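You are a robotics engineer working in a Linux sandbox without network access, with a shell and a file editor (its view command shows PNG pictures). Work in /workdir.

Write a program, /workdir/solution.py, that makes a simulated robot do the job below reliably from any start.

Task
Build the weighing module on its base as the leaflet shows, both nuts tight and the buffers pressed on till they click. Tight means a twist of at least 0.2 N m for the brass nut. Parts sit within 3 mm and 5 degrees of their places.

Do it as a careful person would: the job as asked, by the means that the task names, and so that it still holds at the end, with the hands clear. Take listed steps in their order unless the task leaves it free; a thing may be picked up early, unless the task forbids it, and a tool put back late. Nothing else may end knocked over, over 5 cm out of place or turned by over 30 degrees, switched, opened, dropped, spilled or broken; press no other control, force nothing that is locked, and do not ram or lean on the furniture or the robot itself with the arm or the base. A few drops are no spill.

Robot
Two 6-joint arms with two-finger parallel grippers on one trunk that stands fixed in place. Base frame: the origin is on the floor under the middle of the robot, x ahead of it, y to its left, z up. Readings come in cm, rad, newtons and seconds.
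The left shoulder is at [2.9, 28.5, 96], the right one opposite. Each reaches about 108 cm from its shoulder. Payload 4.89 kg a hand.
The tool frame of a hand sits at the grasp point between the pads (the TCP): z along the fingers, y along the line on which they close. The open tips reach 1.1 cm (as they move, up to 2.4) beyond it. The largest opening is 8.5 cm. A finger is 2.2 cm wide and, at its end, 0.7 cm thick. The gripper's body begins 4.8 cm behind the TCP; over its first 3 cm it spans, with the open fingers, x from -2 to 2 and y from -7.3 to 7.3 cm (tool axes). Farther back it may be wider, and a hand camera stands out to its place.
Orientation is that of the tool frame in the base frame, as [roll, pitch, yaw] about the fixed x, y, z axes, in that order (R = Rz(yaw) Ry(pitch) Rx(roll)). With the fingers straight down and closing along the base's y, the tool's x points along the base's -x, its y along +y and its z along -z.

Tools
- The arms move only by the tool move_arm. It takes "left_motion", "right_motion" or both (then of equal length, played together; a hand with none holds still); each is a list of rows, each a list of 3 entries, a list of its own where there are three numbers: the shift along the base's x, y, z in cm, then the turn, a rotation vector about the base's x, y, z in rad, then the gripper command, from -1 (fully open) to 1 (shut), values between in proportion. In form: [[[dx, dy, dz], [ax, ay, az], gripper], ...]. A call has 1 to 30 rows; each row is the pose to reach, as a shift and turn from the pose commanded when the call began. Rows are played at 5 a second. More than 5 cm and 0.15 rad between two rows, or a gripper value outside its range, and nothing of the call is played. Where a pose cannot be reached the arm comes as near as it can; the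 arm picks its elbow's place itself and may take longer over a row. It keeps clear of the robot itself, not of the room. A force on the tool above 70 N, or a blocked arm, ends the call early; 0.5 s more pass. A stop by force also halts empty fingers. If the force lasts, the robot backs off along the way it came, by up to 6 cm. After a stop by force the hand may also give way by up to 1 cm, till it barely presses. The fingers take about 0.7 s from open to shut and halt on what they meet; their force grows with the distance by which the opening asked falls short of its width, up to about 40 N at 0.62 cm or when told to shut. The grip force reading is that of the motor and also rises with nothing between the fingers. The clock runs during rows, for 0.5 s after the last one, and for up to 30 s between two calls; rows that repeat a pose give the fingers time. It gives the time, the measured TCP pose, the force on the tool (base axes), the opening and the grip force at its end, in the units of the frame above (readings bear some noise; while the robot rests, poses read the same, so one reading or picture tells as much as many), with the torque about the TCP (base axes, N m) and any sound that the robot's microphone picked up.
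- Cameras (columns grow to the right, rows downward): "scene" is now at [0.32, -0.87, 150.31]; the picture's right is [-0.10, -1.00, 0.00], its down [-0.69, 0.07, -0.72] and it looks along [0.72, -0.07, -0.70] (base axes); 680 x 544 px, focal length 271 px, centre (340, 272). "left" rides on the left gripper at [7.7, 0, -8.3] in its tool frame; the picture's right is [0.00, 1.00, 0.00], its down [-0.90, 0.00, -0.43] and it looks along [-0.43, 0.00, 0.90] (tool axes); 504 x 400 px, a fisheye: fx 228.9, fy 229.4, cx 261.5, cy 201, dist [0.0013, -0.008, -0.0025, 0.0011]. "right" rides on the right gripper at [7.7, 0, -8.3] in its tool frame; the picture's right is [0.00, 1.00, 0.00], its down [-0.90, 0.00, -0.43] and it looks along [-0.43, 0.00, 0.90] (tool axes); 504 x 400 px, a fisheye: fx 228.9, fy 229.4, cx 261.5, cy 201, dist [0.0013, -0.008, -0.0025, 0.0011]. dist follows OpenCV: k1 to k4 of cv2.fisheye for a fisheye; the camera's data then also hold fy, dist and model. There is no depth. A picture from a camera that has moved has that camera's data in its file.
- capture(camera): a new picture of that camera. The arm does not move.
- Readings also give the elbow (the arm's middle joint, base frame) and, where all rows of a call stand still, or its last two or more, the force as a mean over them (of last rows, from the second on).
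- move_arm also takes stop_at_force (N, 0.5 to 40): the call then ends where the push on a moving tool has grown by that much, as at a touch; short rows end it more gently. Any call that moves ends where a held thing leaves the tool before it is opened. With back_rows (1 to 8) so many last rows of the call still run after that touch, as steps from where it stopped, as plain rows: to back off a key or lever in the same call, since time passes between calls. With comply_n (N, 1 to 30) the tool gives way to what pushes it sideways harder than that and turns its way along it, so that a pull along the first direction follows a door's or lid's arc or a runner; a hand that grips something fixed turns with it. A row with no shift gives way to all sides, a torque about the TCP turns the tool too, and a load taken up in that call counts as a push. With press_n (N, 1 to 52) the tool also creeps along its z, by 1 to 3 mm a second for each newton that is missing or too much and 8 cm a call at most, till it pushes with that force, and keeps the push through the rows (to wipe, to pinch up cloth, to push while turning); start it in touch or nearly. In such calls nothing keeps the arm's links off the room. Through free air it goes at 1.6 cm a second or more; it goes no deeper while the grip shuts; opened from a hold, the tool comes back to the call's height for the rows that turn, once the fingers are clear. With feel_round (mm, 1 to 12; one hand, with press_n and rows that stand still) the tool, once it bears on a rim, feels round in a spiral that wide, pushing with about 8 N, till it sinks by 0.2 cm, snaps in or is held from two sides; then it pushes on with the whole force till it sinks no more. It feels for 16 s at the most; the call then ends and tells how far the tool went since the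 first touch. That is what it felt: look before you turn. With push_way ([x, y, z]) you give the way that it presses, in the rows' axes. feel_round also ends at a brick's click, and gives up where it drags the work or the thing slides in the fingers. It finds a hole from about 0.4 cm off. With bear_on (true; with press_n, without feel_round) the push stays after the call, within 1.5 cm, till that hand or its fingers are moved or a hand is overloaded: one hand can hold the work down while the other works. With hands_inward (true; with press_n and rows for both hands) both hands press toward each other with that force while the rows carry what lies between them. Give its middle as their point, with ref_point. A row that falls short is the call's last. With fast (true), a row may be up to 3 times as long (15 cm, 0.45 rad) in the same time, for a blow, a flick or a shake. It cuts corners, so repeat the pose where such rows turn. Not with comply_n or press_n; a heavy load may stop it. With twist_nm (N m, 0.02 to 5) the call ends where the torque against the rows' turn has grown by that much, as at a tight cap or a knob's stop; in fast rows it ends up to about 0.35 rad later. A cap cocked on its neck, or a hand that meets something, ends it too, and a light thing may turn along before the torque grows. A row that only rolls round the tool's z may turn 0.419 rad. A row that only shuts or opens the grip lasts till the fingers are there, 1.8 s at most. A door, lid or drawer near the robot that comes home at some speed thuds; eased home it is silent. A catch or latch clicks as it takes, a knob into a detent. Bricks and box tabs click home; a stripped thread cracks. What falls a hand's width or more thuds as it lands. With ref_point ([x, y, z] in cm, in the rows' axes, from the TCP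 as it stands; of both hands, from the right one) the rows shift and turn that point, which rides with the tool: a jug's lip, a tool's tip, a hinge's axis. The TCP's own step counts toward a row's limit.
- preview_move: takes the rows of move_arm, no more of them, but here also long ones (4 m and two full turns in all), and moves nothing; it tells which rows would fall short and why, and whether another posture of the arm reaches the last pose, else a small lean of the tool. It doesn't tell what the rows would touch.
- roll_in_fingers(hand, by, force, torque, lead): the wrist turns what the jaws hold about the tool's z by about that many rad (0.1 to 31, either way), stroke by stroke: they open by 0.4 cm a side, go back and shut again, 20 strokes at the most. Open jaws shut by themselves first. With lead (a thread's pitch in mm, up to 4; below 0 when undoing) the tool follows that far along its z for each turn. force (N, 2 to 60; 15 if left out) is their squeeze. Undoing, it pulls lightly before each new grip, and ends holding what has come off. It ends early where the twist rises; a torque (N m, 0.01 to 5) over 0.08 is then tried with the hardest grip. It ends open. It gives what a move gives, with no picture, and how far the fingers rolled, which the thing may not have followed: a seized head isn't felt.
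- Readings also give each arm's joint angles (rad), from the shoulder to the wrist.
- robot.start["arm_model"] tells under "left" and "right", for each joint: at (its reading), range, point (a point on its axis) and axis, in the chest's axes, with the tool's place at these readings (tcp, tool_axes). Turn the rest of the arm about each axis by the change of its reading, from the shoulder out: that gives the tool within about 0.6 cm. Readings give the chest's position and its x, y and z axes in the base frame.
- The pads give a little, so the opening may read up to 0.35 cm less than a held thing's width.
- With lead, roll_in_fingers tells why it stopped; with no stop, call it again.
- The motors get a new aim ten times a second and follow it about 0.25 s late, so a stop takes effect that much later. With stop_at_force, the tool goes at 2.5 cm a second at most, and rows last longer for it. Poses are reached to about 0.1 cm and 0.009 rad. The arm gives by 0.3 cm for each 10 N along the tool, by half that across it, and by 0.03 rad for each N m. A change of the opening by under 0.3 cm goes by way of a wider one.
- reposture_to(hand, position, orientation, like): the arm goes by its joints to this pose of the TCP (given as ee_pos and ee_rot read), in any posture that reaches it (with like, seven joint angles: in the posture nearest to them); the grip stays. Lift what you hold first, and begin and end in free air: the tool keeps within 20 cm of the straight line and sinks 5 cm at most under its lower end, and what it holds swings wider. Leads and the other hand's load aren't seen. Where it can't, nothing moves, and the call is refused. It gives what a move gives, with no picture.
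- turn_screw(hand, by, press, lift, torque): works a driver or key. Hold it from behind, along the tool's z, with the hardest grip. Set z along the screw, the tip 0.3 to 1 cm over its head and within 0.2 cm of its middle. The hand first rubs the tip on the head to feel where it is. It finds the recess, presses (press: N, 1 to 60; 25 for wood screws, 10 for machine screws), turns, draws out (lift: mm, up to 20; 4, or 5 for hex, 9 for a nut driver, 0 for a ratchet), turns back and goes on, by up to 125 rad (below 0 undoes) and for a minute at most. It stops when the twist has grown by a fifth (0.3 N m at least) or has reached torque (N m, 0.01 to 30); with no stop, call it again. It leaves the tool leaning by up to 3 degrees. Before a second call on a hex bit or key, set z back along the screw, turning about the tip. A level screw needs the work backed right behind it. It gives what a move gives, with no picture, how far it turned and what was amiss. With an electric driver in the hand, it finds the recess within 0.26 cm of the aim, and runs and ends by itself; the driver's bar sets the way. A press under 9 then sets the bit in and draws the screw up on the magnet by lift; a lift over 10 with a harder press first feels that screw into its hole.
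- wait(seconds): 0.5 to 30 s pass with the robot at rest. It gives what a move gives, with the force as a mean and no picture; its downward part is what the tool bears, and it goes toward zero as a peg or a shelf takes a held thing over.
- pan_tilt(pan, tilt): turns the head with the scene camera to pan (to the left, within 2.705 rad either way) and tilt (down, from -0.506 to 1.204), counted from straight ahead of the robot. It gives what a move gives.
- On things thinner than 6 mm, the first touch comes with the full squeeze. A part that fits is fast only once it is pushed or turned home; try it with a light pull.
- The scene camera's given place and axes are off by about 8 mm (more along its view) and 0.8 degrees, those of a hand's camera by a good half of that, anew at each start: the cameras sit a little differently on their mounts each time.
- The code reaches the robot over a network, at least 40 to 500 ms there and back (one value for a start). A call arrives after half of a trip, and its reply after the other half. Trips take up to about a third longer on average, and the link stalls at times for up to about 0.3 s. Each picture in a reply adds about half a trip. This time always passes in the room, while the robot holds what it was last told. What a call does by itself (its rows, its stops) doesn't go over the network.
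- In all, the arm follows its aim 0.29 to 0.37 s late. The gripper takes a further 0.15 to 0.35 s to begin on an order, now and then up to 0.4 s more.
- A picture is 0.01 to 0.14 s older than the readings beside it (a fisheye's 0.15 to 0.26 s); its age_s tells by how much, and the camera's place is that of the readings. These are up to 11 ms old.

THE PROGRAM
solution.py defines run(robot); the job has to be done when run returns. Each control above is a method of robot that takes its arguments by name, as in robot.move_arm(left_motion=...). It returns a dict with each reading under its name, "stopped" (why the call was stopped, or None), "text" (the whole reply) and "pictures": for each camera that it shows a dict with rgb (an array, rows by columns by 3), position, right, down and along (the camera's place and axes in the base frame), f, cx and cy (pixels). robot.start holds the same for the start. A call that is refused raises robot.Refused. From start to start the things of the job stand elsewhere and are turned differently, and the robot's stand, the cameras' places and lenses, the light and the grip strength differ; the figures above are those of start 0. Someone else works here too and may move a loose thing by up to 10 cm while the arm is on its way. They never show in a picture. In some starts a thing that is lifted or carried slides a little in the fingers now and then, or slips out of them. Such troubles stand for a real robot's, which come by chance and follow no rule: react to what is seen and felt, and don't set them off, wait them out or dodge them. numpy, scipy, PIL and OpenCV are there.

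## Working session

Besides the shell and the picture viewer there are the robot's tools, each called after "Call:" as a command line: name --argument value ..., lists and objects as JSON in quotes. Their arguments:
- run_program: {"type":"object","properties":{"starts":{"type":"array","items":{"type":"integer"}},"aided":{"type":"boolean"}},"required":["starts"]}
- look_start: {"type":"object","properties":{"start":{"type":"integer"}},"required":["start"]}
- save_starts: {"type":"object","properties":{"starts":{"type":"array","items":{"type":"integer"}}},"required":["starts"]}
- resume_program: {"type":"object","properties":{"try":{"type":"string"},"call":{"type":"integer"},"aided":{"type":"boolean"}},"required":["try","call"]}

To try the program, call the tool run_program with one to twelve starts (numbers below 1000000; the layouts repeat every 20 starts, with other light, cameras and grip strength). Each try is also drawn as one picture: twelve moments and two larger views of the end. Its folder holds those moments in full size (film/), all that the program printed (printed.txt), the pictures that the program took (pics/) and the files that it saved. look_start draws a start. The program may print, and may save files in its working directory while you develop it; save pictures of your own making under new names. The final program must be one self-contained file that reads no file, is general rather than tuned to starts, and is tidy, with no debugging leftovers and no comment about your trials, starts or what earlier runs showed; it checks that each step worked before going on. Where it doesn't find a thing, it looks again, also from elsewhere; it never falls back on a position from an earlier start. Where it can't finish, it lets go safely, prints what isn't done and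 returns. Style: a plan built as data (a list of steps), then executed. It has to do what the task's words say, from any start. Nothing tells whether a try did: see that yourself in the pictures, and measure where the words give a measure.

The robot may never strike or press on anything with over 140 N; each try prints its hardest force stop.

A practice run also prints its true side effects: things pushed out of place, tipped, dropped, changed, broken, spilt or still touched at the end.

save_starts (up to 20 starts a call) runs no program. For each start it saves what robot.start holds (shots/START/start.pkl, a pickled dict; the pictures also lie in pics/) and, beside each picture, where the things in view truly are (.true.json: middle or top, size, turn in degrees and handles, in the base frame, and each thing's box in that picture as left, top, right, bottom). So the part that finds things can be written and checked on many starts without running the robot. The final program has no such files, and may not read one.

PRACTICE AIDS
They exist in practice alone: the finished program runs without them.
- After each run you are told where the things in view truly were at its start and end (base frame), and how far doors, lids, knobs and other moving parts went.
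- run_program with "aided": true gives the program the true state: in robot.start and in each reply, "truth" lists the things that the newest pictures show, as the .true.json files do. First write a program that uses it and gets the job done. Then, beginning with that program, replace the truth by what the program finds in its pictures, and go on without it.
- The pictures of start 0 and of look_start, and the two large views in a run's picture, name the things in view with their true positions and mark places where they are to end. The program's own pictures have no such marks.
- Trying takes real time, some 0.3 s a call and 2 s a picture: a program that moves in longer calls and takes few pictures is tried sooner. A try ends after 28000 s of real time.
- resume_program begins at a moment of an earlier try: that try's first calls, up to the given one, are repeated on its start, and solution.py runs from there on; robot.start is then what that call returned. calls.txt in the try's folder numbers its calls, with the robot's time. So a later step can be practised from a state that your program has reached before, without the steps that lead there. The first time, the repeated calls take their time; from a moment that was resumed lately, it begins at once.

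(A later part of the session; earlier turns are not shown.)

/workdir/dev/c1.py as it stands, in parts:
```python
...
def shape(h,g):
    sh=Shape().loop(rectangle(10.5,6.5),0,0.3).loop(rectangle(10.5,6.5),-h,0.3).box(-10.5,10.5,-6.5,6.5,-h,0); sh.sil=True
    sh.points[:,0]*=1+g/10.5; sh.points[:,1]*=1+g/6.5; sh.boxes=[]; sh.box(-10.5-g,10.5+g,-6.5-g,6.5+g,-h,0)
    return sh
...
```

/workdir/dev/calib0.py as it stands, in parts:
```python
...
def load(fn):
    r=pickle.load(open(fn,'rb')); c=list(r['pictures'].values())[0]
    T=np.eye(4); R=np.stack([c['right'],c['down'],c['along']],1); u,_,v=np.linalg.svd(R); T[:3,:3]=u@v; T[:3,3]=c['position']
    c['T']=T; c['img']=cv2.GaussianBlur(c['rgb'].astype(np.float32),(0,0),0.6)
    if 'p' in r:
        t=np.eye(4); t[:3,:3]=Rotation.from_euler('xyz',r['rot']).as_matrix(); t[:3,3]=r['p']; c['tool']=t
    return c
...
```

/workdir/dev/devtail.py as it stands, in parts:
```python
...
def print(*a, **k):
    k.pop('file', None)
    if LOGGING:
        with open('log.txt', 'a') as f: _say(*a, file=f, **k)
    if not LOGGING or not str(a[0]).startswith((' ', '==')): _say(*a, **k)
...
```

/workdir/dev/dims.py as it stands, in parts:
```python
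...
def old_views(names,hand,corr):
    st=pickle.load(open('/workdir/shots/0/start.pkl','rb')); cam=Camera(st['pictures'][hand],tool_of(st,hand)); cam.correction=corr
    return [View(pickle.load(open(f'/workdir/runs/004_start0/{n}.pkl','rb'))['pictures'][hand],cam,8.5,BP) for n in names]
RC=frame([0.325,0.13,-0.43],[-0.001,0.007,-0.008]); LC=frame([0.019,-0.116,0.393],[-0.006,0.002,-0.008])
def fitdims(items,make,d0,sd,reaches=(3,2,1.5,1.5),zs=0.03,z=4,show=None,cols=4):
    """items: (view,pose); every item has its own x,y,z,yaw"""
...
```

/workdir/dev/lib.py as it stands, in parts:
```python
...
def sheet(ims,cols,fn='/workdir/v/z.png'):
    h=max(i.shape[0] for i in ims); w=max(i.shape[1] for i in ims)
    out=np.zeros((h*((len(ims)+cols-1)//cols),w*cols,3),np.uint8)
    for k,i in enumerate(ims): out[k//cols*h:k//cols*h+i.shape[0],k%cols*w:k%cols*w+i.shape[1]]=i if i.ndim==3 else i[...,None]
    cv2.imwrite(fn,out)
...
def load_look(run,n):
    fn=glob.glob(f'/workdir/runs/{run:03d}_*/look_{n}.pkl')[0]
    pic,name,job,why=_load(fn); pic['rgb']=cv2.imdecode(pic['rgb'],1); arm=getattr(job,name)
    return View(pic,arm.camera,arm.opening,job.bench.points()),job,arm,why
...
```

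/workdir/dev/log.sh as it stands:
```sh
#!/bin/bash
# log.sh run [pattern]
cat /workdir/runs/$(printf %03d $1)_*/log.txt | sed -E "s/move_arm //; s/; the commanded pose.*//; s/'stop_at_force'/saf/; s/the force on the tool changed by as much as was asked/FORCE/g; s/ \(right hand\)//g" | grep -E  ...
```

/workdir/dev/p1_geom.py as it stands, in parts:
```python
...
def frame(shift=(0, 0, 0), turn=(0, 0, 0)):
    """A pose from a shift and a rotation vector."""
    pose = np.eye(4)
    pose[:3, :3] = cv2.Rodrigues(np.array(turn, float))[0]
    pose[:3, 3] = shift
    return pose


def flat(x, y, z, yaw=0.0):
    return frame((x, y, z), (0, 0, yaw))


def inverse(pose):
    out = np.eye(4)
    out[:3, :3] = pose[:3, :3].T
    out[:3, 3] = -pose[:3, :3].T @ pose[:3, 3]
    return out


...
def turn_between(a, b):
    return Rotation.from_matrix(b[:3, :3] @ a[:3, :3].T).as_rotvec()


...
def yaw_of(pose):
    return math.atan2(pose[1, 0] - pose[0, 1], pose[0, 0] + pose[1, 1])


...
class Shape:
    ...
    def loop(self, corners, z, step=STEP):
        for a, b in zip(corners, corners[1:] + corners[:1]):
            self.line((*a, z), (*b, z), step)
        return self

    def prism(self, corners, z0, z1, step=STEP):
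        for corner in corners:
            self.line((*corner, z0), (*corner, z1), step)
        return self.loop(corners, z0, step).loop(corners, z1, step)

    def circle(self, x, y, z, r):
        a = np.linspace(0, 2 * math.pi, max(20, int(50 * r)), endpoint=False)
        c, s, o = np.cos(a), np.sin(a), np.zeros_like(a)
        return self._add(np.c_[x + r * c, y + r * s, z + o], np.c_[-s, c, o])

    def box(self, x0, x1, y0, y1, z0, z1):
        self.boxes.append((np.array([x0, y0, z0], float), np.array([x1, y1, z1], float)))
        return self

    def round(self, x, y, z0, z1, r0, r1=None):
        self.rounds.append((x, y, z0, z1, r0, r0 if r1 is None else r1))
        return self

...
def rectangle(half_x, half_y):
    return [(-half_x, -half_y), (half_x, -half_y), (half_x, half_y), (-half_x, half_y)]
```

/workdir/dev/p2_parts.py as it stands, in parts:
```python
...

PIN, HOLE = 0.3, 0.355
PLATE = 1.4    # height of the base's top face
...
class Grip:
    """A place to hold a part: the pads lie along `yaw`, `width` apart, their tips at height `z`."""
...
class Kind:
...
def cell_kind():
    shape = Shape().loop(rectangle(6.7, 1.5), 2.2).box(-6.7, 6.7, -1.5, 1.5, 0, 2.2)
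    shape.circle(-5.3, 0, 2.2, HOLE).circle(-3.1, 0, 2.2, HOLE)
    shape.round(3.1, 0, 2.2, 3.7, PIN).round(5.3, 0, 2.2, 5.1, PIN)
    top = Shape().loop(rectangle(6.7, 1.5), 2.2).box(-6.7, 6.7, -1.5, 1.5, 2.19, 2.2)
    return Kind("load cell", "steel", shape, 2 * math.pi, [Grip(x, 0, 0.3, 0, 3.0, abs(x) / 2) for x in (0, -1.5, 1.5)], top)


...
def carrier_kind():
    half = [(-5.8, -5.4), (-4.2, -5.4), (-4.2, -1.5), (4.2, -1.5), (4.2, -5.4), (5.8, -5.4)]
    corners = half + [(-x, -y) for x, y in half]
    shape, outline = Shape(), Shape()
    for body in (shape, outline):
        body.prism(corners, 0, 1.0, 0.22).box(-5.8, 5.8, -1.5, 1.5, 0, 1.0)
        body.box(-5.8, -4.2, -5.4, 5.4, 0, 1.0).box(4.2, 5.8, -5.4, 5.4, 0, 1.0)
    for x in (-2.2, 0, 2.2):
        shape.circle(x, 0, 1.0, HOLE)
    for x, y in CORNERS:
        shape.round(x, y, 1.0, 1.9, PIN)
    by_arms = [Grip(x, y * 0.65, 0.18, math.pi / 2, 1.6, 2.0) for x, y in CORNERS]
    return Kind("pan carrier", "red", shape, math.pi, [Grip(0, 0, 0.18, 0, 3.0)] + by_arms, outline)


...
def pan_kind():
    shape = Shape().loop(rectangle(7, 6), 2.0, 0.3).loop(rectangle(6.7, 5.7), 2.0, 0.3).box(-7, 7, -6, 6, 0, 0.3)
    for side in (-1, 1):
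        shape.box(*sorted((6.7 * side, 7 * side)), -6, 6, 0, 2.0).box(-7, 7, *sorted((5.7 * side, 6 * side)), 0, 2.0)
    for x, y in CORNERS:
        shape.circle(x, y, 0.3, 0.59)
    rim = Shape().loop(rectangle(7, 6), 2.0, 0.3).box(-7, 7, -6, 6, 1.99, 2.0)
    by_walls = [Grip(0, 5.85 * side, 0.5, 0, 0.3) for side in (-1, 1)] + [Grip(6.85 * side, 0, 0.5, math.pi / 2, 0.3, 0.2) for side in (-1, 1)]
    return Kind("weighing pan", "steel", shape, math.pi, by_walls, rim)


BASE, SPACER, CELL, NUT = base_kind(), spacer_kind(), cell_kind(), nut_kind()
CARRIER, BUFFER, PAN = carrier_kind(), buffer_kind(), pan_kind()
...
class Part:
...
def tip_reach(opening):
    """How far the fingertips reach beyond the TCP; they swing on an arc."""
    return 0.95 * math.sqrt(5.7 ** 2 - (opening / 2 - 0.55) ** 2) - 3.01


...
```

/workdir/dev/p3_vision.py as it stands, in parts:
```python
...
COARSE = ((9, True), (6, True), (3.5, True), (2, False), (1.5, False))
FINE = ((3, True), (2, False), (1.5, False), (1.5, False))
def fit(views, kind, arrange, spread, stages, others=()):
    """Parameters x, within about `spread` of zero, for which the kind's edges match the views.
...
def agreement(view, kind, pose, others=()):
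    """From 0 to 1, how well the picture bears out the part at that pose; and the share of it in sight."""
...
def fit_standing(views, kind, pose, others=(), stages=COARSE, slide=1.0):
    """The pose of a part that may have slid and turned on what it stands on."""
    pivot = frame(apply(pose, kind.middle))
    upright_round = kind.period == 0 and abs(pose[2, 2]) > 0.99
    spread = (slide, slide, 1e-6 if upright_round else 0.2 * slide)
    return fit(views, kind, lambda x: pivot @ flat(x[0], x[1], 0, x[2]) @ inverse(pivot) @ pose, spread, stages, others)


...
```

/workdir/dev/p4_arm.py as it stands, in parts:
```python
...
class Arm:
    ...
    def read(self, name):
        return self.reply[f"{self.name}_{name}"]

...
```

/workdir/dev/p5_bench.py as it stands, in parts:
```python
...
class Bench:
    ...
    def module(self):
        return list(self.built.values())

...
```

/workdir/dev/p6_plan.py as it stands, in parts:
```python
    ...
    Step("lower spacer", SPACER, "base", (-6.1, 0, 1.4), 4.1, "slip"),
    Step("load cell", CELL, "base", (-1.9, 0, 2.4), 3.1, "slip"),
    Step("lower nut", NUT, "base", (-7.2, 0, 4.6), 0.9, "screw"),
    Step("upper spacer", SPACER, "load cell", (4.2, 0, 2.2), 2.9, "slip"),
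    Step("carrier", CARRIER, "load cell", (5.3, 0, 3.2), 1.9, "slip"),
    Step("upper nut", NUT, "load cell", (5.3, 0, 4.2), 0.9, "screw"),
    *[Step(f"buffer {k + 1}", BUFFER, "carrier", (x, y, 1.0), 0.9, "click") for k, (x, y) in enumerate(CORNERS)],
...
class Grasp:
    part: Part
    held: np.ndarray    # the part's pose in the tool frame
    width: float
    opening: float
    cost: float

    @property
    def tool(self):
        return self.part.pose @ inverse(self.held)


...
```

```bash
cd /workdir; dev/log.sh 14 '.' 260 | tail -150
```

```text
  [109] t=415.4 r n=2  p=[85.18, -3.82, 81.37] r=[3.136, -0.028, -2.42] F=[-0.26, 0.05, -0.18] M=[-0.01, 0.0, 0.0] w=3.85 g=0.1  
  [110] t=417.1 r n=5  p=[85.21, -3.73, 85.33] r=[3.136, -0.028, -2.42] F=[-0.13, -0.1, 0.18] M=[0.02, 0.02, -0.01] w=3.85 g=0.1  
  [111] look right for inspect
  inspect lower nut in base frame (-7.26,0.05,4.60) yaw 126.1 tilt 0.0 world (85.18,-3.74,78.62) yaw 36.2 tilt 0.0
== upper spacer (checkpoint 111)
  choose right direct spacer block (68.63,-12.36,74.02) yaw 0.6 tilt 0.0 cost 0.50 lean 0.00 w 4.4 open 6.2
  [112] t=420.5 r n=11  p=[68.72, -12.42, 81.45] r=[-3.14, 0.0, -1.562] F=[0.34, -0.08, -0.47] M=[0.0, -0.01, 0.01] w=3.85 g=0.0  
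  [113] t=422.3 r n=2  p=[68.72, -12.41, 81.45] r=[-3.14, 0.0, -1.562] F=[-0.06, -0.01, 0.08] M=[0.02, 0.03, 0.0] w=6.22 g=0.0  
  [114] look right for sight
  sight True (68.65,-12.33,74.02) yaw 1.0 tilt 0.0
  [115] t=424.7 r n=3  p=[68.64, -12.32, 81.36] r=[-3.14, 0.0, -1.553] F=[-0.04, 0.01, 0.0] M=[0.02, 0.03, 0.01] w=6.22 g=0.1  
  [116] t=428.6 r n=16 {saf: 8} p=[68.6, -12.33, 76.36] r=[-3.14, 0.0, -1.553] F=[-0.06, 0.18, -0.46] M=[-0.03, 0.03, 0.0] w=6.22 g=0.1  
  [117] look right for sight
  sight True (68.65,-12.26,74.02) yaw 0.7 tilt 0.0
  [118] t=431.7 r n=2  p=[68.61, -12.33, 76.39] r=[-3.14, 0.0, -1.553] F=[0.15, -0.04, -0.11] M=[0.03, -0.01, 0.01] w=4.38 g=40.5  
  [119] t=433.5 r n=5  p=[68.68, -12.35, 78.37] r=[-3.14, 0.0, -1.553] F=[-0.06, -0.07, 0.09] M=[0.01, 0.0, 0.03] w=4.38 g=40.5  
  pick True 4.38
== line_up upper spacer (checkpoint 119)
  [120] t=437.9 r n=18  p=[85.05, -13.2, 84.61] r=[3.14, 0.005, -3.134] F=[0.25, -0.05, -0.15] M=[-0.01, -0.01, -0.02] w=4.38 g=41.0  
  [121] look right for measure_hold
  hold moved [0.069 0.029 0.016] [ 0.     0.004 -0.002] agree 0.79 0.80
  [122] t=439.6 r n=3  p=[85.14, -13.22, 84.4] r=[3.14, 0.005, 3.14] F=[0.06, -0.33, -0.33] M=[-0.02, 0.0, 0.02] w=4.38 g=40.1  
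  [123] t=443.2 r n=22 {saf: 6} p=[85.26, -13.2, 82.59] r=[3.14, 0.005, 3.14] F=[-0.6, -0.2, 0.9] M=[0.0, -0.01, 0.02] w=4.38 g=40.6 stopped in row 15: FORCE
     TEXT stopped in row 15: FORCE
  lower gap 1.61
  [124] t=446.6 r n=2 {'press_n': 10, 'feel_round': 3} p=[85.32, -13.17, 80.99] r=[-3.14, -0.004, -3.138] F=[-0.66, 1.22, 5.08] M=[-0.04, -0.03, -0.03] w=4.38 g=40.5 stopped in row 2: it sank and bears again, or is held from two sides
     TEXT the right tool went since the first touch: [0.07, 0.02, -1.59] | stopped in row 2: it sank and bears again, or is held from two sides
  [125] t=448.5 r n=2  p=[85.32, -13.17, 80.99] r=[-3.14, -0.004, -3.138] F=[-0.07, 0.25, 0.17] M=[-0.01, -0.01, 0.02] w=5.69 g=0.1  
  [126] t=450.5 r n=6  p=[85.36, -13.07, 86.88] r=[-3.14, -0.004, -3.138] F=[0.04, 0.13, 0.38] M=[-0.01, 0.04, 0.01] w=5.69 g=0.0  
  [127] look right for inspect
  inspect upper spacer in base frame (2.14,0.05,4.60) yaw 0.5 tilt 0.0 world (85.19,-13.14,78.62) yaw -89.4 tilt 0.0
== carrier (checkpoint 127)
  choose right direct pan carrier (91.21,9.63,74.02) yaw 98.1 tilt 0.0 cost 2.84 lean 0.20 w 1.6 open 3.4
  [128] t=453.8 r n=11  p=[87.96, 3.99, 81.53] r=[3.141, 0.201, -3.0] F=[-0.06, -0.15, -0.46] M=[0.01, -0.01, 0.0] w=5.69 g=0.1  
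  [129] t=455.7 r n=2  p=[87.96, 3.99, 81.54] r=[3.141, 0.201, -3.0] F=[0.01, -0.25, -0.03] M=[-0.01, 0.02, -0.04] w=3.35 g=0.1  
  [130] look right for sight
  sight True (91.27,9.58,74.02) yaw 97.6 tilt 0.0
  [131] t=458.0 r n=3  p=[87.88, 4.02, 81.61] r=[-3.141, 0.201, -3.009] F=[-0.21, 0.05, -0.32] M=[0.0, 0.02, -0.01] w=3.35 g=0.1  
  [132] t=462.1 r n=16 {saf: 8} p=[88.65, 4.28, 76.77] r=[-3.141, 0.201, -3.009] F=[0.07, 0.27, -0.13] M=[0.01, -0.02, 0.03] w=3.35 g=0.0  
  [133] look right for sight
  sight True (91.31,9.63,74.02) yaw 98.2 tilt 0.0
  [134] t=464.7 r n=2  p=[88.64, 4.28, 76.78] r=[3.142, 0.2, -3.007] F=[-0.23, -0.3, 0.51] M=[-0.02, 0.01, -0.02] w=1.59 g=40.3  
  [135] t=466.5 r n=5  p=[88.56, 4.27, 78.83] r=[-3.14, 0.199, -3.007] F=[-0.32, 0.04, -1.52] M=[-0.09, 0.04, 0.02] w=1.59 g=41.1  
  pick True 1.59
== line_up carrier (checkpoint 135)
  [136] t=470.4 r n=15  p=[81.79, -19.32, 85.02] r=[3.14, 0.195, -3.136] F=[-0.12, 0.1, -1.75] M=[-0.07, 0.07, 0.02] w=1.59 g=40.8  
  [137] look right for measure_hold
  hold moved [ 0.083  0.09  -0.061] [-0.004  0.001 -0.005] agree 0.83 0.51
  [138] t=472.0 r n=3  p=[81.91, -19.3, 84.76] r=[-3.14, 0.202, 3.14] F=[0.35, 0.15, -1.71] M=[-0.09, 0.06, 0.0] w=1.59 g=40.7  
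  [139] t=474.8 r n=19 {saf: 6} p=[81.95, -19.44, 84.12] r=[3.138, 0.206, 3.138] F=[0.0, 0.1, -2.0] M=[-0.06, 0.06, -0.02] w=1.59 g=41.0 stopped in row 10: FORCE
     TEXT stopped in row 10: FORCE
  lower gap 1.78
  [140] t=480.5 r n=2 {'press_n': 10, 'feel_round': 3} p=[82.34, -19.61, 81.76] r=[3.025, 0.27, -3.105] F=[-2.36, -1.4, 3.23] M=[-0.11, 0.0, 0.05] w=1.64 g=40.8 stopped in row 2: it sank and bears again, or is held from two sides
     TEXT the right tool went since the first touch: [0.26, -0.15, -2.31] | stopped in row 2: it sank and bears again, or is held from two sides
  [141] t=482.1 r n=2  p=[82.33, -19.58, 81.63] r=[3.024, 0.272, -3.107] F=[-0.5, -0.06, 0.65] M=[-0.01, -0.04, 0.02] w=2.85 g=0.0  
  [142] t=484.1 r n=6  p=[81.08, -20.26, 86.42] r=[3.024, 0.272, -3.107] F=[-0.19, 0.2, 0.16] M=[0.01, 0.0, -0.02] w=2.85 g=0.1  
  [143] look right for inspect
  inspect carrier in base frame (3.17,0.18,5.60) yaw -176.8 tilt 0.0 world (85.32,-14.17,79.62) yaw 93.3 tilt 0.0
== upper nut (checkpoint 143)
  choose right direct brass nut (78.37,-65.18,74.02) yaw 0.0 tilt 0.0 cost 0.02 lean 0.00 w 2.65 open 4.5
  [144] t=489.7 r n=21  p=[78.4, -65.06, 81.71] r=[3.14, -0.002, 2.512] F=[0.17, 0.0, -0.21] M=[0.01, -0.02, -0.01] w=2.85 g=0.1  
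  [145] t=491.4 r n=2  p=[78.4, -65.05, 81.71] r=[3.14, -0.002, 2.512] F=[-0.06, 0.11, -0.02] M=[0.0, 0.01, 0.02] w=4.46 g=0.1  
  [146] look right for sight
  sight False (78.37,-65.18,74.02) yaw 0.0 tilt 0.0
  choose right MOVE brass nut (96.11,-7.84,74.02) yaw -0.0 tilt 0.0 cost 0.81 lean 0.20 w 2.65 open 4.5
  [147] t=498.4 r n=24  p=[94.97, -8.1, 81.79] r=[-3.14, 0.197, -2.826] F=[0.48, 0.08, -0.43] M=[0.03, 0.0, -0.01] w=4.46 g=0.0  
  [148] look right for sight
  sight True (96.17,-7.90,74.02) yaw 0.0 tilt 0.0
  [149] t=500.7 r n=3  p=[95.04, -8.33, 81.75] r=[-3.14, 0.197, -2.826] F=[-0.08, -0.3, -0.26] M=[0.0, 0.02, 0.0] w=4.46 g=0.1  
  [150] t=504.9 r n=16 {saf: 8} p=[95.86, -8.11, 76.9] r=[3.134, 0.2, -2.827] F=[-0.02, 0.04, -0.1] M=[0.02, 0.0, 0.04] w=4.46 g=0.0  
  [151] look right for sight
  sight True (96.22,-7.89,74.02) yaw 0.0 tilt 0.0
  [152] t=507.6 r n=2  p=[95.85, -8.1, 76.9] r=[3.134, 0.2, -2.827] F=[0.07, 0.08, 0.15] M=[0.03, -0.01, -0.01] w=2.63 g=41.1  
  [153] t=509.4 r n=5  p=[95.85, -8.08, 78.82] r=[3.134, 0.2, -2.827] F=[0.2, 0.2, -0.37] M=[0.05, 0.01, -0.01] w=2.63 g=40.8  
  pick True 2.63
  [154] t=513.9 r n=18  p=[85.32, -27.06, 78.83] r=[3.141, 0.201, -2.834] F=[0.26, -0.17, -0.78] M=[0.0, -0.03, 0.02] w=2.63 g=41.6  
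  [155] look right for measure_hold
  hold moved [-0.008  0.04  -0.009] [ 0.    -0.001 -0.   ] agree 0.89 0.64
  [156] t=517.2 r n=11 {saf: 4} p=[84.98, -27.24, 76.91] r=[-3.141, 0.201, -2.826] F=[-0.4, 0.7, 2.2] M=[-0.01, 0.0, 0.01] w=2.63 g=40.8  
  [157] t=518.8 r n=2  p=[84.98, -27.22, 76.81] r=[-3.141, 0.201, -2.826] F=[-0.01, -0.09, 0.54] M=[0.01, 0.02, 0.04] w=3.84 g=0.0  
  [158] t=520.8 r n=6  p=[84.05, -27.43, 81.72] r=[-3.141, 0.201, -2.826] F=[-0.05, -0.06, 0.04] M=[-0.04, 0.0, 0.0] w=3.84 g=0.1  
  choose right direct brass nut (85.50,-27.00,74.02) yaw 0.0 tilt 0.0 cost 0.00 lean 0.00 w 2.65 open 4.5
  [159] t=523.0 r n=7  p=[85.35, -27.05, 81.75] r=[-3.138, 0.004, -3.138] F=[-0.14, 0.02, 0.07] M=[0.04, 0.01, -0.03] w=3.84 g=0.0  
  [160] t=524.8 r n=2  p=[85.35, -27.05, 81.75] r=[-3.138, 0.004, -3.138] F=[-0.05, 0.02, -0.17] M=[-0.01, 0.0, 0.01] w=4.42 g=0.1  
  [161] look right for sight
  sight True (85.34,-27.12,74.02) yaw 0.0 tilt 0.0
  [162] t=527.3 r n=3  p=[85.36, -27.14, 81.76] r=[-3.138, 0.004, -3.138] F=[0.25, 0.19, -0.01] M=[-0.02, 0.02, 0.0] w=4.42 g=0.0  
  [163] t=531.4 r n=16 {saf: 8} p=[85.37, -27.13, 76.72] r=[-3.138, -0.005, 3.136] F=[0.27, -0.08, -0.08] M=[-0.02, 0.01, -0.02] w=4.42 g=0.1  
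  [164] look right for sight
  sight True (85.34,-27.10,74.02) yaw 0.0 tilt 0.0
  [165] t=534.0 r n=2  p=[85.36, -27.14, 76.73] r=[3.136, -0.005, 3.136] F=[0.15, 0.31, 0.17] M=[0.0, 0.0, 0.01] w=2.67 g=41.1  
  [166] t=535.8 r n=5  p=[85.37, -27.13, 78.62] r=[3.136, -0.005, 3.136] F=[-0.27, 0.14, -0.2] M=[-0.01, -0.02, -0.02] w=2.67 g=41.1  
  pick True 2.67
== line_up upper nut (checkpoint 166)
  [167] t=541.6 r n=25  p=[85.25, -14.36, 85.1] r=[3.138, 0.002, -0.627] F=[0.11, 0.16, -0.48] M=[0.01, 0.03, -0.03] w=2.67 g=40.7  
  [168] look right for measure_hold
  hold moved [-0.045  0.025 -0.005] [-0. -0.  0.] agree 0.84 0.66
  [169] t=543.3 r n=3  p=[85.25, -14.37, 84.7] r=[3.138, 0.002, -0.627] F=[0.13, 0.07, -0.7] M=[0.0, 0.02, 0.0] w=2.67 g=41.3  
  [170] t=546.1 r n=15 {saf: 6} p=[85.18, -14.18, 83.89] r=[-3.14, -0.005, -0.626] F=[-1.1, -0.2, 0.3] M=[0.05, 0.01, -0.02] w=2.67 g=40.7 stopped in row 11: FORCE
     TEXT stopped in row 11: FORCE
  lower gap 0.57
  [171] t=549.1 r n=11 {'press_n': 5, 'twist_nm': 0.15} p=[85.28, -14.22, 83.87] r=[-3.138, 0.005, 2.913] F=[1.5, -0.4, 4.3] M=[-0.01, 0.08, 0.02] w=2.67 g=40.8  
     TEXT 
  [172] t=551.5 r n=8 {'press_n': 5, 'twist_nm': 0.15} p=[85.21, -14.27, 83.82] r=[-3.142, 0.005, 0.909] F=[-2.2, -2.0, 3.6] M=[0.01, 0.05, 0.02] w=2.67 g=41.1  
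     TEXT 
  [173] t=553.8 r n=9 {saf: 6} p=[85.21, -14.27, 83.82] r=[-3.142, 0.005, 0.908] F=[-1.3, -0.6, -1.2] M=[0.02, 0.04, 0.0] w=2.67 g=41.3 stopped in row 8: FORCE
     TEXT stopped in row 8: FORCE
  [174] t=619.7 roll_in_fingers r n=0 {'hand': 'right', 'by': 31, 'lead': 1.0, 'torque': 0.3} p=[85.28, -14.21, 83.63] r=[-3.14, 0.002, 0.735] F=[-0.04, -0.15, -0.14] M=[-0.01, -0.02, 0.0] w=4.1 g=0.0  {'fingers rolled': 15.882, 'strokes': 6}
     TEXT fingers rolled: 15.882 | strokes: 6
  [175] t=683.7 roll_in_fingers r n=0 {'hand': 'right', 'by': 31, 'lead': 1.0, 'torque': 0.3} p=[85.26, -14.25, 83.39] r=[-3.124, 0.005, 0.749] F=[0.33, -0.02, -0.04] M=[0.0, 0.02, 0.0] w=4.1 g=0.0  {'fingers rolled': 15.708, 'strokes': 6}
     TEXT fingers rolled: 15.708 | strokes: 6
  [176] t=709.5 roll_in_fingers r n=0 {'hand': 'right', 'by': 31, 'lead': 1.0, 'torque': 0.3} p=[85.23, -14.23, 83.38] r=[3.14, -0.014, 2.909] F=[0.07, 0.08, 0.04] M=[-0.01, 0.03, 0.02] w=4.04 g=0.0 the twist at the wrist rose to the torque asked for {'fingers
     TEXT fingers rolled: 1.902 | strokes: 3 | stopped: the twist at the wrist rose to the torque asked for
  [177] t=711.4 r n=2  p=[85.23, -14.23, 83.38] r=[3.14, -0.014, 2.909] F=[-0.21, 0.01, 0.1] M=[0.06, -0.07, 0.0] w=2.62 g=40.9  
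  [178] t=712.6 r n=24 {'twist_nm': 0.3} p=[85.23, -14.23, 83.38] r=[3.14, -0.014, 2.888] F=[-0.2, 0.3, -0.8] M=[-0.14, 0.08, -0.17] w=2.62 g=40.5 stopped in row 3: the torque grew by the amount asked
     TEXT stopped in row 3: the torque grew by the amount asked
  [179] t=714.2 r n=2  p=[85.23, -14.23, 83.38] r=[3.14, -0.014, 2.899] F=[0.1, 0.23, 0.24] M=[0.0, 0.02, 0.0] w=3.83 g=0.1  
  [180] t=716.0 r n=5  p=[85.26, -14.22, 87.39] r=[3.14, -0.014, 2.899] F=[-0.07, -0.09, 0.14] M=[-0.02, 0.01, -0.05] w=3.83 g=0.1  
  [181] look right for inspect
  inspect upper nut in base frame (3.21,0.10,6.60) yaw -126.0 tilt 0.0 world (85.25,-14.21,80.62) yaw 144.1 tilt 0.0
== buffer (checkpoint 181)
  choose right direct pan buffer (67.94,-25.26,74.02) yaw -0.0 tilt 0.0 cost 0.01 lean 0.00 w 1.78 open 3.6
  [182] t=719.6 r n=12  p=[67.88, -25.33, 81.87] r=[3.14, 0.004, -3.136] F=[0.06, 0.21, -0.34] M=[-0.02, 0.01, 0.0] w=3.83 g=0.0  
  [183] t=721.7 r n=2  p=[67.88, -25.33, 81.88] r=[3.14, 0.004, -3.136] F=[0.06, -0.21, 0.06] M=[-0.01, 0.04, 0.01] w=3.63 g=0.0  
  [184] look right for sight
  sight True (68.08,-25.20,74.02) yaw -0.0 tilt 0.0
  [185] t=723.9 r n=3  p=[68.06, -25.25, 81.89] r=[3.14, 0.004, -3.136] F=[-0.26, 0.15, -0.02] M=[0.02, 0.02, -0.01] w=3.63 g=0.1  
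  [186] t=727.8 r n=16 {saf: 8} p=[68.12, -25.12, 76.92] r=[3.138, -0.005, 3.138] F=[0.09, -0.21, -0.26] M=[0.01, -0.01, 0.02] w=3.63 g=0.0  
  [187] look right for sight
  sight True (68.07,-25.18,74.02) yaw -0.0 tilt 0.0
  [188] t=730.5 r n=2  p=[68.12, -25.12, 76.92] r=[3.138, -0.005, 3.138] F=[0.04, 0.02, 0.27] M=[0.01, -0.02, 0.03] w=1.77 g=40.3  
  [189] t=732.3 r n=5  p=[68.17, -25.14, 78.92] r=[3.138, -0.005, 3.138] F=[0.0, 0.04, 0.01] M=[-0.02, -0.02, 0.0] w=1.77 g=41.1  
  pick True 1.77
== line_up buffer 1 (checkpoint 189)
  [190] t=735.8 r n=13  p=[80.54, -9.34, 85.25] r=[3.14, 0.0, -2.77] F=[0.44, 0.48, -0.05] M=[-0.01, 0.0, 0.02] w=1.77 g=41.4  
  [191] look right for measure_hold
  hold moved [-0.111  0.042  0.008] [ 0.    -0.001  0.   ] agree 0.81 0.65
  [192] t=737.4 r n=3  p=[80.43, -9.5, 84.86] r=[3.14, 0.0, -2.77] F=[0.18, 0.01, -0.45] M=[0.01, 0.03, 0.01] w=1.77 g=41.0  
== over pin (checkpoint 192)
calls 192 pictures 20 cpu 9.907850681
```

```bash
cd /workdir/dev; ls ../runs/004_start0/*.pkl | xargs -n1 basename | tr '\n' ' '; python - <<'E'
import json
for t in json.load(open('/workdir/shots/0/pics/000_scene.true.json'))['things']: print(t['name'],t['centre'],t['yaw'])
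E
cat > c7.py <<'E'
exec(open('/workdir/dev/dims.py').read())
import json
T={t['name']:t for t in json.load(open('/workdir/shots/0/pics/000_scene.true.json'))['things']}
t=T['pan carrier']; P=flat(*t['centre'][:2],74,math.radians(t['yaw']))
V=old_views(['carr%d'%k for k in range(4)],'left',LC)
items=[(v,fit_standing([v],CARRIER,P)) for v in V]
for n in (130,133): items.append((load_look(14,n)[0],flat(91.29,9.6,74.02,math.radians(98))))
for n in (143,181): items.append((load_look(14,n)[0],flat(85.32,-14.17,79.62,math.radians(93.3))))
def carrier(d):
    a,b,c,w=d['hx'],d['hy'],d['ix'],d['w']
    half=[(-a,-b),(-c,-b),(-c,-w),(c,-w),(c,-b),(a,-b)]; cs=half+[(-x,-y) for x,y in half]
    s=Shape().prism(cs,0,d['t'],0.22).box(-a,a,-w,w,0,d['t']).box(-a,-c,-b,b,0,d['t']).box(c,a,-b,b,0,d['t'])
    for x in (-d['h'],d['h']): s.circle(x,0,d['t'],d['r'])
    for x in (-1,1):
        for y in (-1,1): s.round(x*d['px'],y*d['py'],d['t'],d['pz'],d['pr'])
    return s
ims=fitdims(items,carrier,dict(hx=5.8,hy=5.4,ix=4.2,w=1.5,t=1.0,h=2.2,r=.35,px=5,py=4.5,pz=1.9,pr=.3),dict(hx=.03,hy=.03,t=.02),reaches=(3,2,1.5,1.5),show=[0,6],z=3)
t=T['weighing pan']; P=flat(*t['centre'][:2],74,math.radians(t['yaw']))
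for hand,C in (('right',RC),('left',LC)):
    try: V=old_views(['pan%d'%k for k in range(4)],hand,C); break
    except KeyError: pass
items=[(v,fit_standing([v],PAN,P)) for v in V]
def pan(d):
    a,b,t=d['hx'],d['hy'],d['t']
    s=Shape().loop(rectangle(a,b),2.0,0.3).loop(rectangle(a-t,b-t),2.0,0.3).box(-a,a,-b,b,0,.3)
    for side in (-1,1): s.box(*sorted(((a-t)*side,a*side)),-b,b,0,2.0).box(-a,a,*sorted(((b-t)*side,b*side)),0,2.0)
    for x in (-1,1):
        for y in (-1,1): s.circle(x*d['px'],y*d['py'],d['f'],d['r'])
    return s
ims+=fitdims(items,pan,dict(hx=7,hy=6,t=.31,px=5,py=4.5,f=.3,r=.59),dict(hx=.03,hy=.03),show=[0,2],z=3)
sheet(ims,2)
E
python c7.py
```

```text
buf0.pkl buf1.pkl buf2.pkl buf3.pkl cal0.pkl cal1.pkl cal2.pkl cal3.pkl cal4.pkl cal5.pkl cal6.pkl cal7.pkl cal8.pkl cal9.pkl carr0.pkl carr1.pkl carr2.pkl carr3.pkl cell0.pkl cell1.pkl cell2.pkl cell3.pkl cell4.pkl cell5.pkl g+0.0.pkl g+0.4.pkl g+1.0.pkl g-0.5.pkl nut0.pkl nut1.pkl nut2.pkl nut3.pkl pan0.pkl pan1.pkl pan2.pkl pan3.pkl pins0.pkl pins1.pkl pins2.pkl pins3.pkl spacer0.pkl spacer1.pkl spacer2.pkl spacer3.pkl spacer block [85.7, 14.9, 74.5] 116.0
load cell [74.1, 14.0, 76.5] -130.0
spacer block [73.4, -0.3, 74.5] -56.0
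pan carrier [99.1, 19.9, 74.9] 83.0
weighing pan [80.4, -41.2, 75.0] -178.0
brass nut [74.5, -30.4, 74.8] -87.0
brass nut [69.9, -18.9, 74.8] -58.0
pan buffer [94.8, 5.8, 75.5] 69.0
pan buffer [75.8, -7.5, 75.5] -76.0
pan buffer [67.9, -10.2, 75.5] -147.0
pan buffer [65.1, -32.4, 75.5] 86.0
module base [85.2, -11.0, 76.7] -90.0
white plug [70.1, -65.0, 74.7] -90.0
{'hx': '5.842±0.01', 'hy': '5.455±0.01', 'ix': '4.271±0.00', 'w': '1.527±0.00', 't': '0.910±0.00', 'h': '2.242±0.01', 'r': '0.307±0.00', 'px': '5.066±0.01', 'py': '4.562±0.01', 'pz': '1.900±0.18', 'pr': '0.291±0.00'} mad 0.19
[[ 0.089  0.062  0.079  0.107  0.052  0.035  0.074  0.009]
 [-0.007 -0.059  0.036 -0.032  0.037  0.047  0.051 -0.076]
 [-0.043 -0.026  0.006 -0.001 -0.007  0.087  0.022  0.018]
 [ 0.    -0.    -0.001  0.001 -0.006 -0.006 -0.003 -0.003]]
{'hx': '7.009±0.01', 'hy': '5.962±0.01', 't': '0.255±0.00', 'px': '4.997±0.01', 'py': '4.481±0.01', 'f': '0.526±0.01', 'r': '0.574±0.00'} mad 0.26
[[ 0.023  0.025  0.012  0.047]
 [ 0.011 -0.046  0.033  0.068]
 [ 0.091 -0.001 -0.004 -0.119]
 [-0.001  0.    -0.002  0.005]]
```

View /workdir/v/z.png

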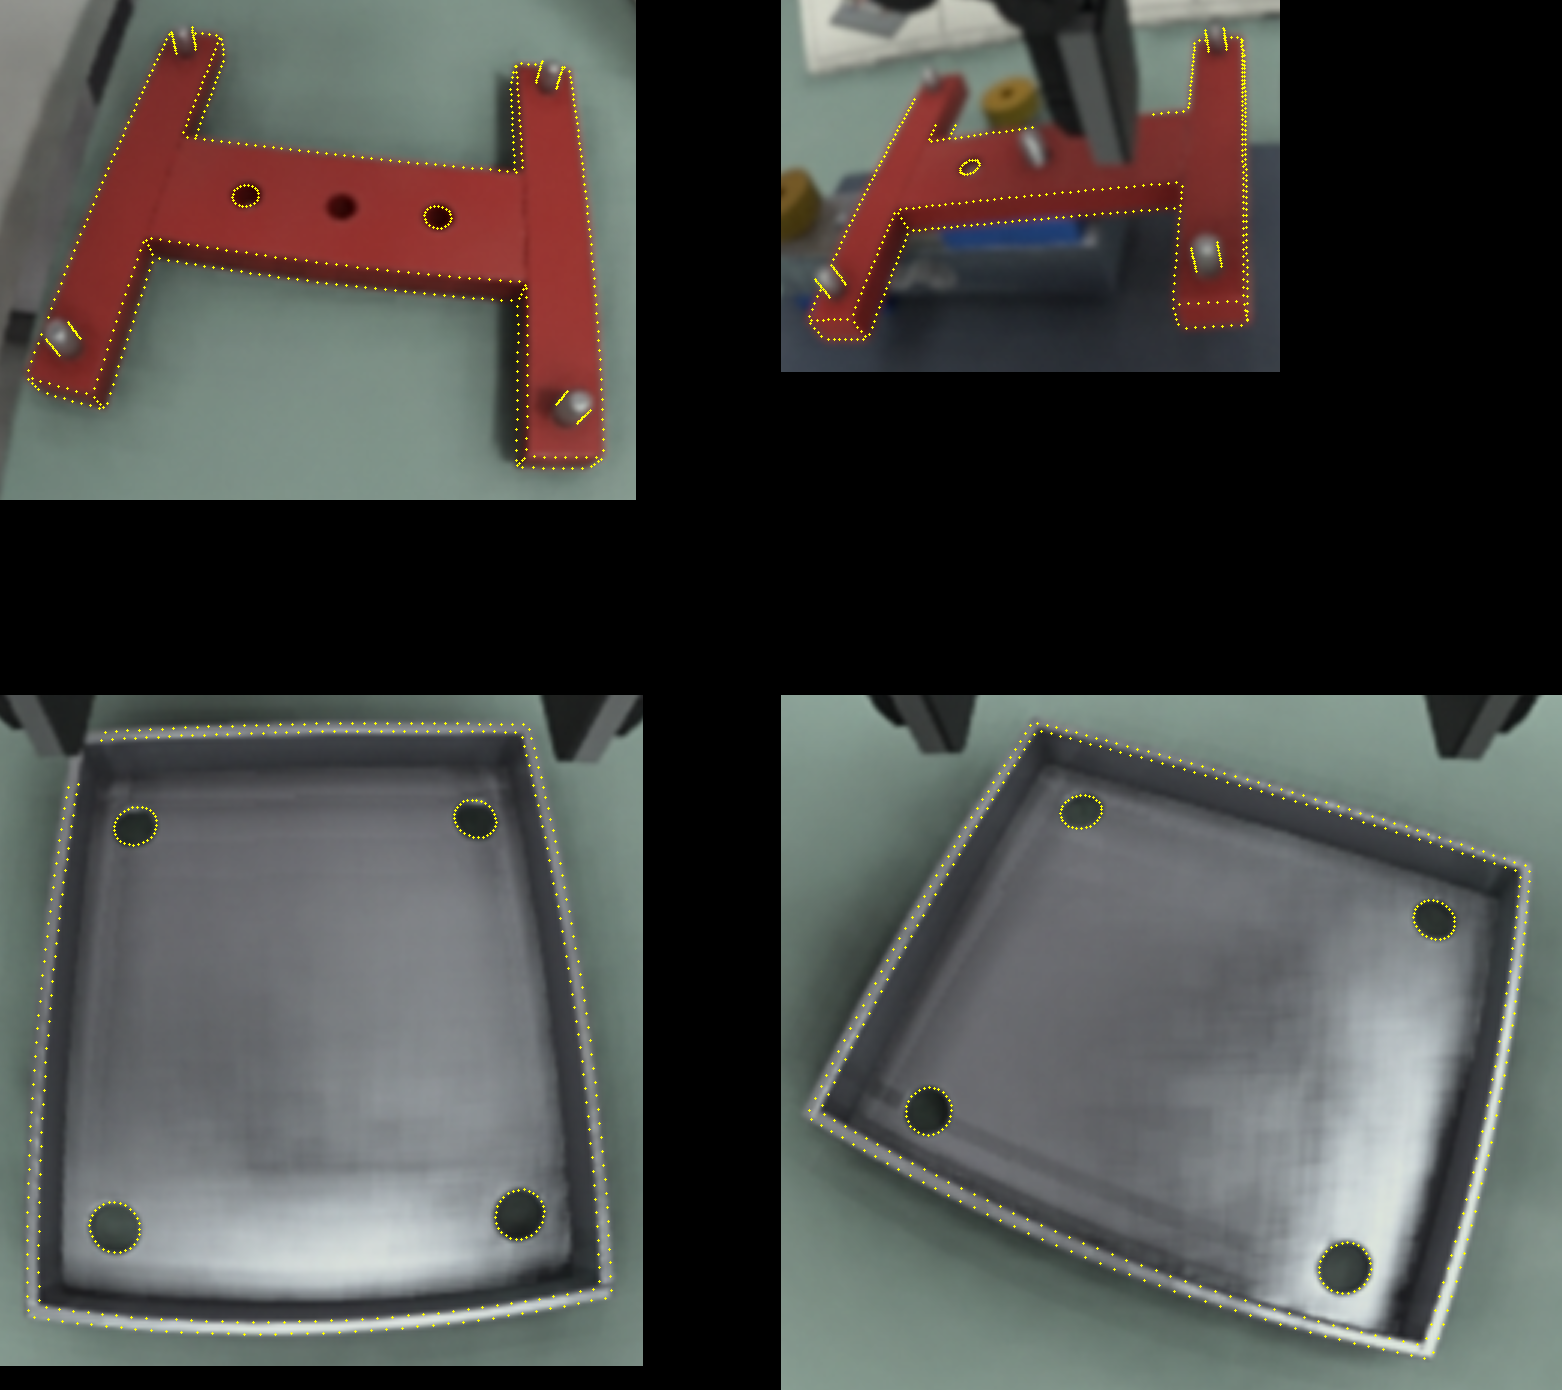

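```bash
cd /workdir; dev/log.sh 9 '.' 230 | sed -n '/== load cell/,/== lower nut/p' | tail -32; cat runs/014_start7/printed.txt | tail -20 | cut -c1-400
```

```text
  [81] look right for measure_hold
  hold moved [ 0.23   0.038 -0.016] [0.    0.    0.009] agree 0.49 0.45
  [82] t=198.1 r n=3  p=[85.1, -9.39, 82.73] r=[3.137, -0.002, 1.581] F=[-0.14, -0.36, -2.27] M=[-0.02, 0.02, -0.04] w=2.94 g=40.8  
  [83] t=200.7 r n=23 {saf: 6} p=[85.08, -9.36, 82.23] r=[3.137, -0.003, 1.581] F=[0.3, 0.4, -0.3] M=[0.1, 0.04, 0.01] w=2.94 g=40.5 stopped in row 10: FORCE
     TEXT stopped in row 10: FORCE
  lower gap 3.11
  [84] t=208.0 r n=2 {'press_n': 10, 'feel_round': 3} p=[85.21, -9.13, 79.14] r=[3.14, 0.0, 1.582] F=[-0.38, -0.56, 3.78] M=[-0.01, 0.0, -0.01] w=2.94 g=41.3 stopped in row 2: it sank and bears again, or is held from two sides
     TEXT the right tool went since the first touch: [0.12, 0.24, -3.05] | stopped in row 2: it sank and bears again, or is held from two sides
  [85] t=209.6 r n=2  p=[85.21, -9.13, 79.14] r=[3.14, 0.0, 1.582] F=[-0.12, -0.17, -0.03] M=[0.02, 0.02, -0.01] w=4.19 g=0.0  
  [86] t=211.8 r n=7  p=[85.2, -9.13, 85.3] r=[3.14, 0.0, 1.582] F=[0.0, 0.27, 0.45] M=[0.01, 0.02, -0.01] w=4.19 g=0.1  
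  [87] look right for inspect
  inspect load cell in base frame (-1.98,0.06,2.40) yaw 0.2 tilt 0.0 world (85.20,-9.02,76.42) yaw -89.7 tilt 0.0
== nut (checkpoint 87)
  choose right direct brass nut (66.73,-41.28,74.02) yaw -0.0 tilt 0.0 cost 0.02 lean 0.00 w 2.65 open 4.5
  [88] t=216.6 r n=17  p=[66.74, -41.32, 81.72] r=[3.141, -0.004, 2.827] F=[-0.1, -0.21, -0.05] M=[-0.01, 0.03, 0.0] w=4.19 g=0.0  
  [89] t=217.8 r n=2  p=[66.74, -41.31, 81.72] r=[3.141, -0.004, 2.827] F=[0.15, 0.01, -0.02] M=[-0.02, 0.02, -0.03] w=4.49 g=0.0  
  [90] look right for sight
  sight True (66.71,-41.08,74.02) yaw -0.0 tilt 0.0
  [91] t=220.1 r n=3  p=[66.79, -41.01, 81.74] r=[3.141, -0.004, 2.827] F=[0.16, 0.25, 0.1] M=[0.01, 0.02, -0.01] w=4.49 g=0.1  
  [92] t=224.1 r n=16 {saf: 8} p=[66.67, -41.09, 76.69] r=[3.14, 0.005, 2.828] F=[-0.02, -0.12, 0.23] M=[0.03, -0.01, 0.0] w=4.49 g=0.0  
  [93] look right for sight
  sight True (66.74,-41.08,74.02) yaw 0.0 tilt 0.0
  [94] t=226.4 r n=2  p=[66.67, -41.09, 76.7] r=[3.14, 0.005, 2.828] F=[0.0, 0.18, -0.09] M=[-0.01, 0.03, -0.04] w=2.68 g=40.2  
  [95] t=228.3 r n=5  p=[66.64, -41.08, 78.68] r=[3.14, 0.005, 2.828] F=[-0.14, -0.07, -0.38] M=[0.0, -0.01, 0.03] w=2.68 g=40.8  
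  pick True 2.68
== line_up lower nut (checkpoint 95)
  [96] t=233.0 r n=19  p=[85.28, -3.8, 82.94] r=[-3.138, -0.002, -2.824] F=[0.3, 0.19, -0.58] M=[-0.01, 0.0, -0.01] w=2.68 g=41.1  
  [97] look right for measure_hold
  hold moved [-0.031  0.033  0.008] [ 0.  0. -0.] agree 0.91 0.67
  [98] t=234.6 r n=3  p=[85.03, -3.79, 82.74] r=[-3.138, -0.002, -2.824] F=[0.17, 0.17, -0.33] M=[-0.02, -0.02, -0.01] w=2.68 g=40.9  
== over stud (checkpoint 98)
calls 98 pictures 26 cpu 19.82664834
calls 192 pictures 20 cpu 9.907850681
```

```bash
cd /workdir/dev; python - <<'E'
import re
s=open('p2_parts.py').read()
s=s.replace('''    width: float
    cost: float = 0.0
''','''    width: float
    cost: float = 0.0
    for_fitting: bool = True    # near enough to the holes to push the part home
''')
s=s.replace('''    shape.circle(-5.3, 0, 2.2, HOLE).circle(-3.1, 0, 2.2, HOLE)
    shape.round(3.1, 0, 2.2, 3.7, PIN).round(5.3, 0, 2.2, 5.1, PIN)
''','''    shape.circle(-5.2, 0, 2.2, HOLE).circle(-3.0, 0, 2.2, HOLE).loop(rectangle(1.6, 1.2), 2.35)
    shape.round(3.0, 0, 2.2, 3.7, PIN).round(5.2, 0, 2.2, 5.1, PIN)
''')
s=s.replace('''[Grip(x, 0, 0.3, 0, 3.0, abs(x) / 2) for x in (0, -1.5, 1.5)], top)''','''grips, top)''')
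s=s.replace('''    return Kind("load cell"''','''    grips = [Grip(x, 0, 0.3, 0, 3.0, abs(x) / 2, x <= 0) for x in (0, -1.5, 1.5)]
    return Kind("load cell"''')
s=s.replace("math.pi / 2, 1.6, 2.0) for","math.pi / 2, 1.6, 2.0, False) for")
s=s.replace(".box(-7, 7, -6, 6, 0, 0.3)",".box(-7, 7, -6, 6, 0, 0.5)").replace("shape.circle(x, y, 0.3, 0.59)","shape.circle(x, y, 0.5, 0.58)")
s=s.replace('''    by_walls = [Grip(0, 5.85 * side, 0.5, 0, 0.3) for side in (-1, 1)] + [Grip(6.85 * side, 0, 0.5, math.pi / 2, 0.3, 0.2) for side in (-1, 1)]
''','''    by_walls = [Grip(0, y, 0.72, 0, 0.3) for y in (-5.85, 5.85)] + [Grip(x, 0, 0.72, math.pi / 2, 0.3, 0.2) for x in (-6.85, 6.85)]
''')
s=s.replace("PIN, HOLE = 0.3, 0.355","PIN, HOLE = 0.3, 0.34")
open('p2_parts.py','w').write(s)
s=open('p6_plan.py').read()
s=s.replace("(-1.9, 0, 2.4)","(-2.0, 0, 2.4)").replace("(4.2, 0, 2.2)","(4.1, 0, 2.2)").replace("(5.3, 0, 3.2)","(5.2, 0, 3.2)").replace("(5.3, 0, 4.2)","(5.2, 0, 4.2)")
open('p6_plan.py','w').write(s)
E
cat > t5.py <<'E'
exec(open('/workdir/dev/lib.py').read())
for run,ns in ((9,(81,87,97)),(14,(111,121,127,137,143,168,181,191))):
  for n in ns:
    v,job,arm,why=load_look(run,n); b=job.bench; base=b.built['base']
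    held=[Part(arm.held.kind,v.tool@arm.held.pose)] if arm.held else []
    others=b.module[1:]+b.loose+held
    p=fit_standing([v],BASE,base.pose,others,COARSE,0.3); d=inverse(base.pose)@p
    print(run,n,why,'base',d[:2,3],'%.2f'%math.degrees(yaw_of(d)),'%.2f %.2f'%agreement(v,BASE,p,others),end=' | ')
    if arm.held:
        h=arm.held; pivot=frame((0,0,tip_reach(arm.width)-0.8))
        ar=lambda x:v.tool@pivot@frame(x[:3],x[3:])@inverse(pivot)@h.pose
        for sp,st in (((0.3,0.03,0.03,0.003,0.005,0.01),COARSE),((0.3,0.03,0.03,0.003,0.005,0.01),((3,False),)+FINE[1:]),((0.5,0.03,0.5,0.003,0.2,0.01),COARSE+FINE[2:])):
            q=inverse(v.tool)@fit([v],h.kind,ar,sp,st); D=inverse(pivot)@q@inverse(h.pose)@pivot
            print(h.kind.name[-6:],D[:3,3].round(2),turn_between(np.eye(4),D).round(3),'%.2f'%agreement(v,h.kind,v.tool@q)[0],end='; ')
    print()
E
python t5.py
```

```text
9 81 measure_hold base [0.003 0.02 ] -0.03 0.75 0.58 | d cell [ 0.23  0.04 -0.01] [0.    0.    0.008] 0.49; d cell [ 0.05  0.04 -0.07] [0.    0.004 0.002] 0.56; d cell [ 0.08  0.04 -0.12] [0.    0.009 0.001] 0.58; 
9 87 inspect base [-0.016  0.008] -0.06 0.75 0.59 | 
9 97 measure_hold base [-0.002  0.038] 0.10 0.89 0.83 | ss nut [-0.03  0.03  0.01] [ 0.  0. -0.] 0.91; ss nut [-0.03  0.03  0.01] [ 0.  0. -0.] 0.91; ss nut [-0.09  0.04  0.08] [ 0.   -0.01 -0.  ] 0.92; 
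14 111 inspect base [-0.036  0.024] 0.04 0.88 0.96 | 
14 121 measure_hold base [-0.025 -0.013] 0.06 0.93 0.70 |  block [0.07 0.03 0.02] [ 0.     0.004 -0.002] 0.81;  block [0.07 0.03 0.02] [ 0.     0.004 -0.002] 0.81;  block [0.06 0.03 0.  ] [ 0.     0.058 -0.003] 0.91; 
14 127 inspect base [-0.011  0.026] -0.01 0.87 0.87 | 
14 137 measure_hold base [-0.046  0.019] 0.17 0.92 0.72 | arrier [ 0.06  0.07 -0.05] [-0.004  0.001 -0.005] 0.83; arrier [ 0.06  0.07 -0.05] [-0.004  0.001 -0.005] 0.83; arrier [ 0.11  0.06 -0.13] [ 0.001  0.005 -0.003] 0.84; 
14 143 inspect base [-0.007 -0.002] -0.03 0.81 0.82 | 
14 168 measure_hold base [ 0.051 -0.113] -0.16 0.63 0.73 | ss nut [-0.04  0.03 -0.  ] [-0. -0.  0.] 0.84; ss nut [-0.04  0.03 -0.01] [-0.    -0.001  0.   ] 0.84; ss nut [-0.03  0.03 -0.03] [-0.    -0.005  0.   ] 0.84; 
14 181 inspect base [ 0.02  -0.019] -0.09 0.90 0.76 | 
14 191 measure_hold base [-0.012  0.045] 0.06 0.94 0.60 | buffer [-0.11  0.04  0.01] [ 0.    -0.001  0.   ] 0.81; buffer [-0.11  0.04  0.01] [ 0.    -0.001  0.   ] 0.82; buffer [-0.2   0.04  0.12] [ 0.    -0.001  0.   ] 0.82; 
```

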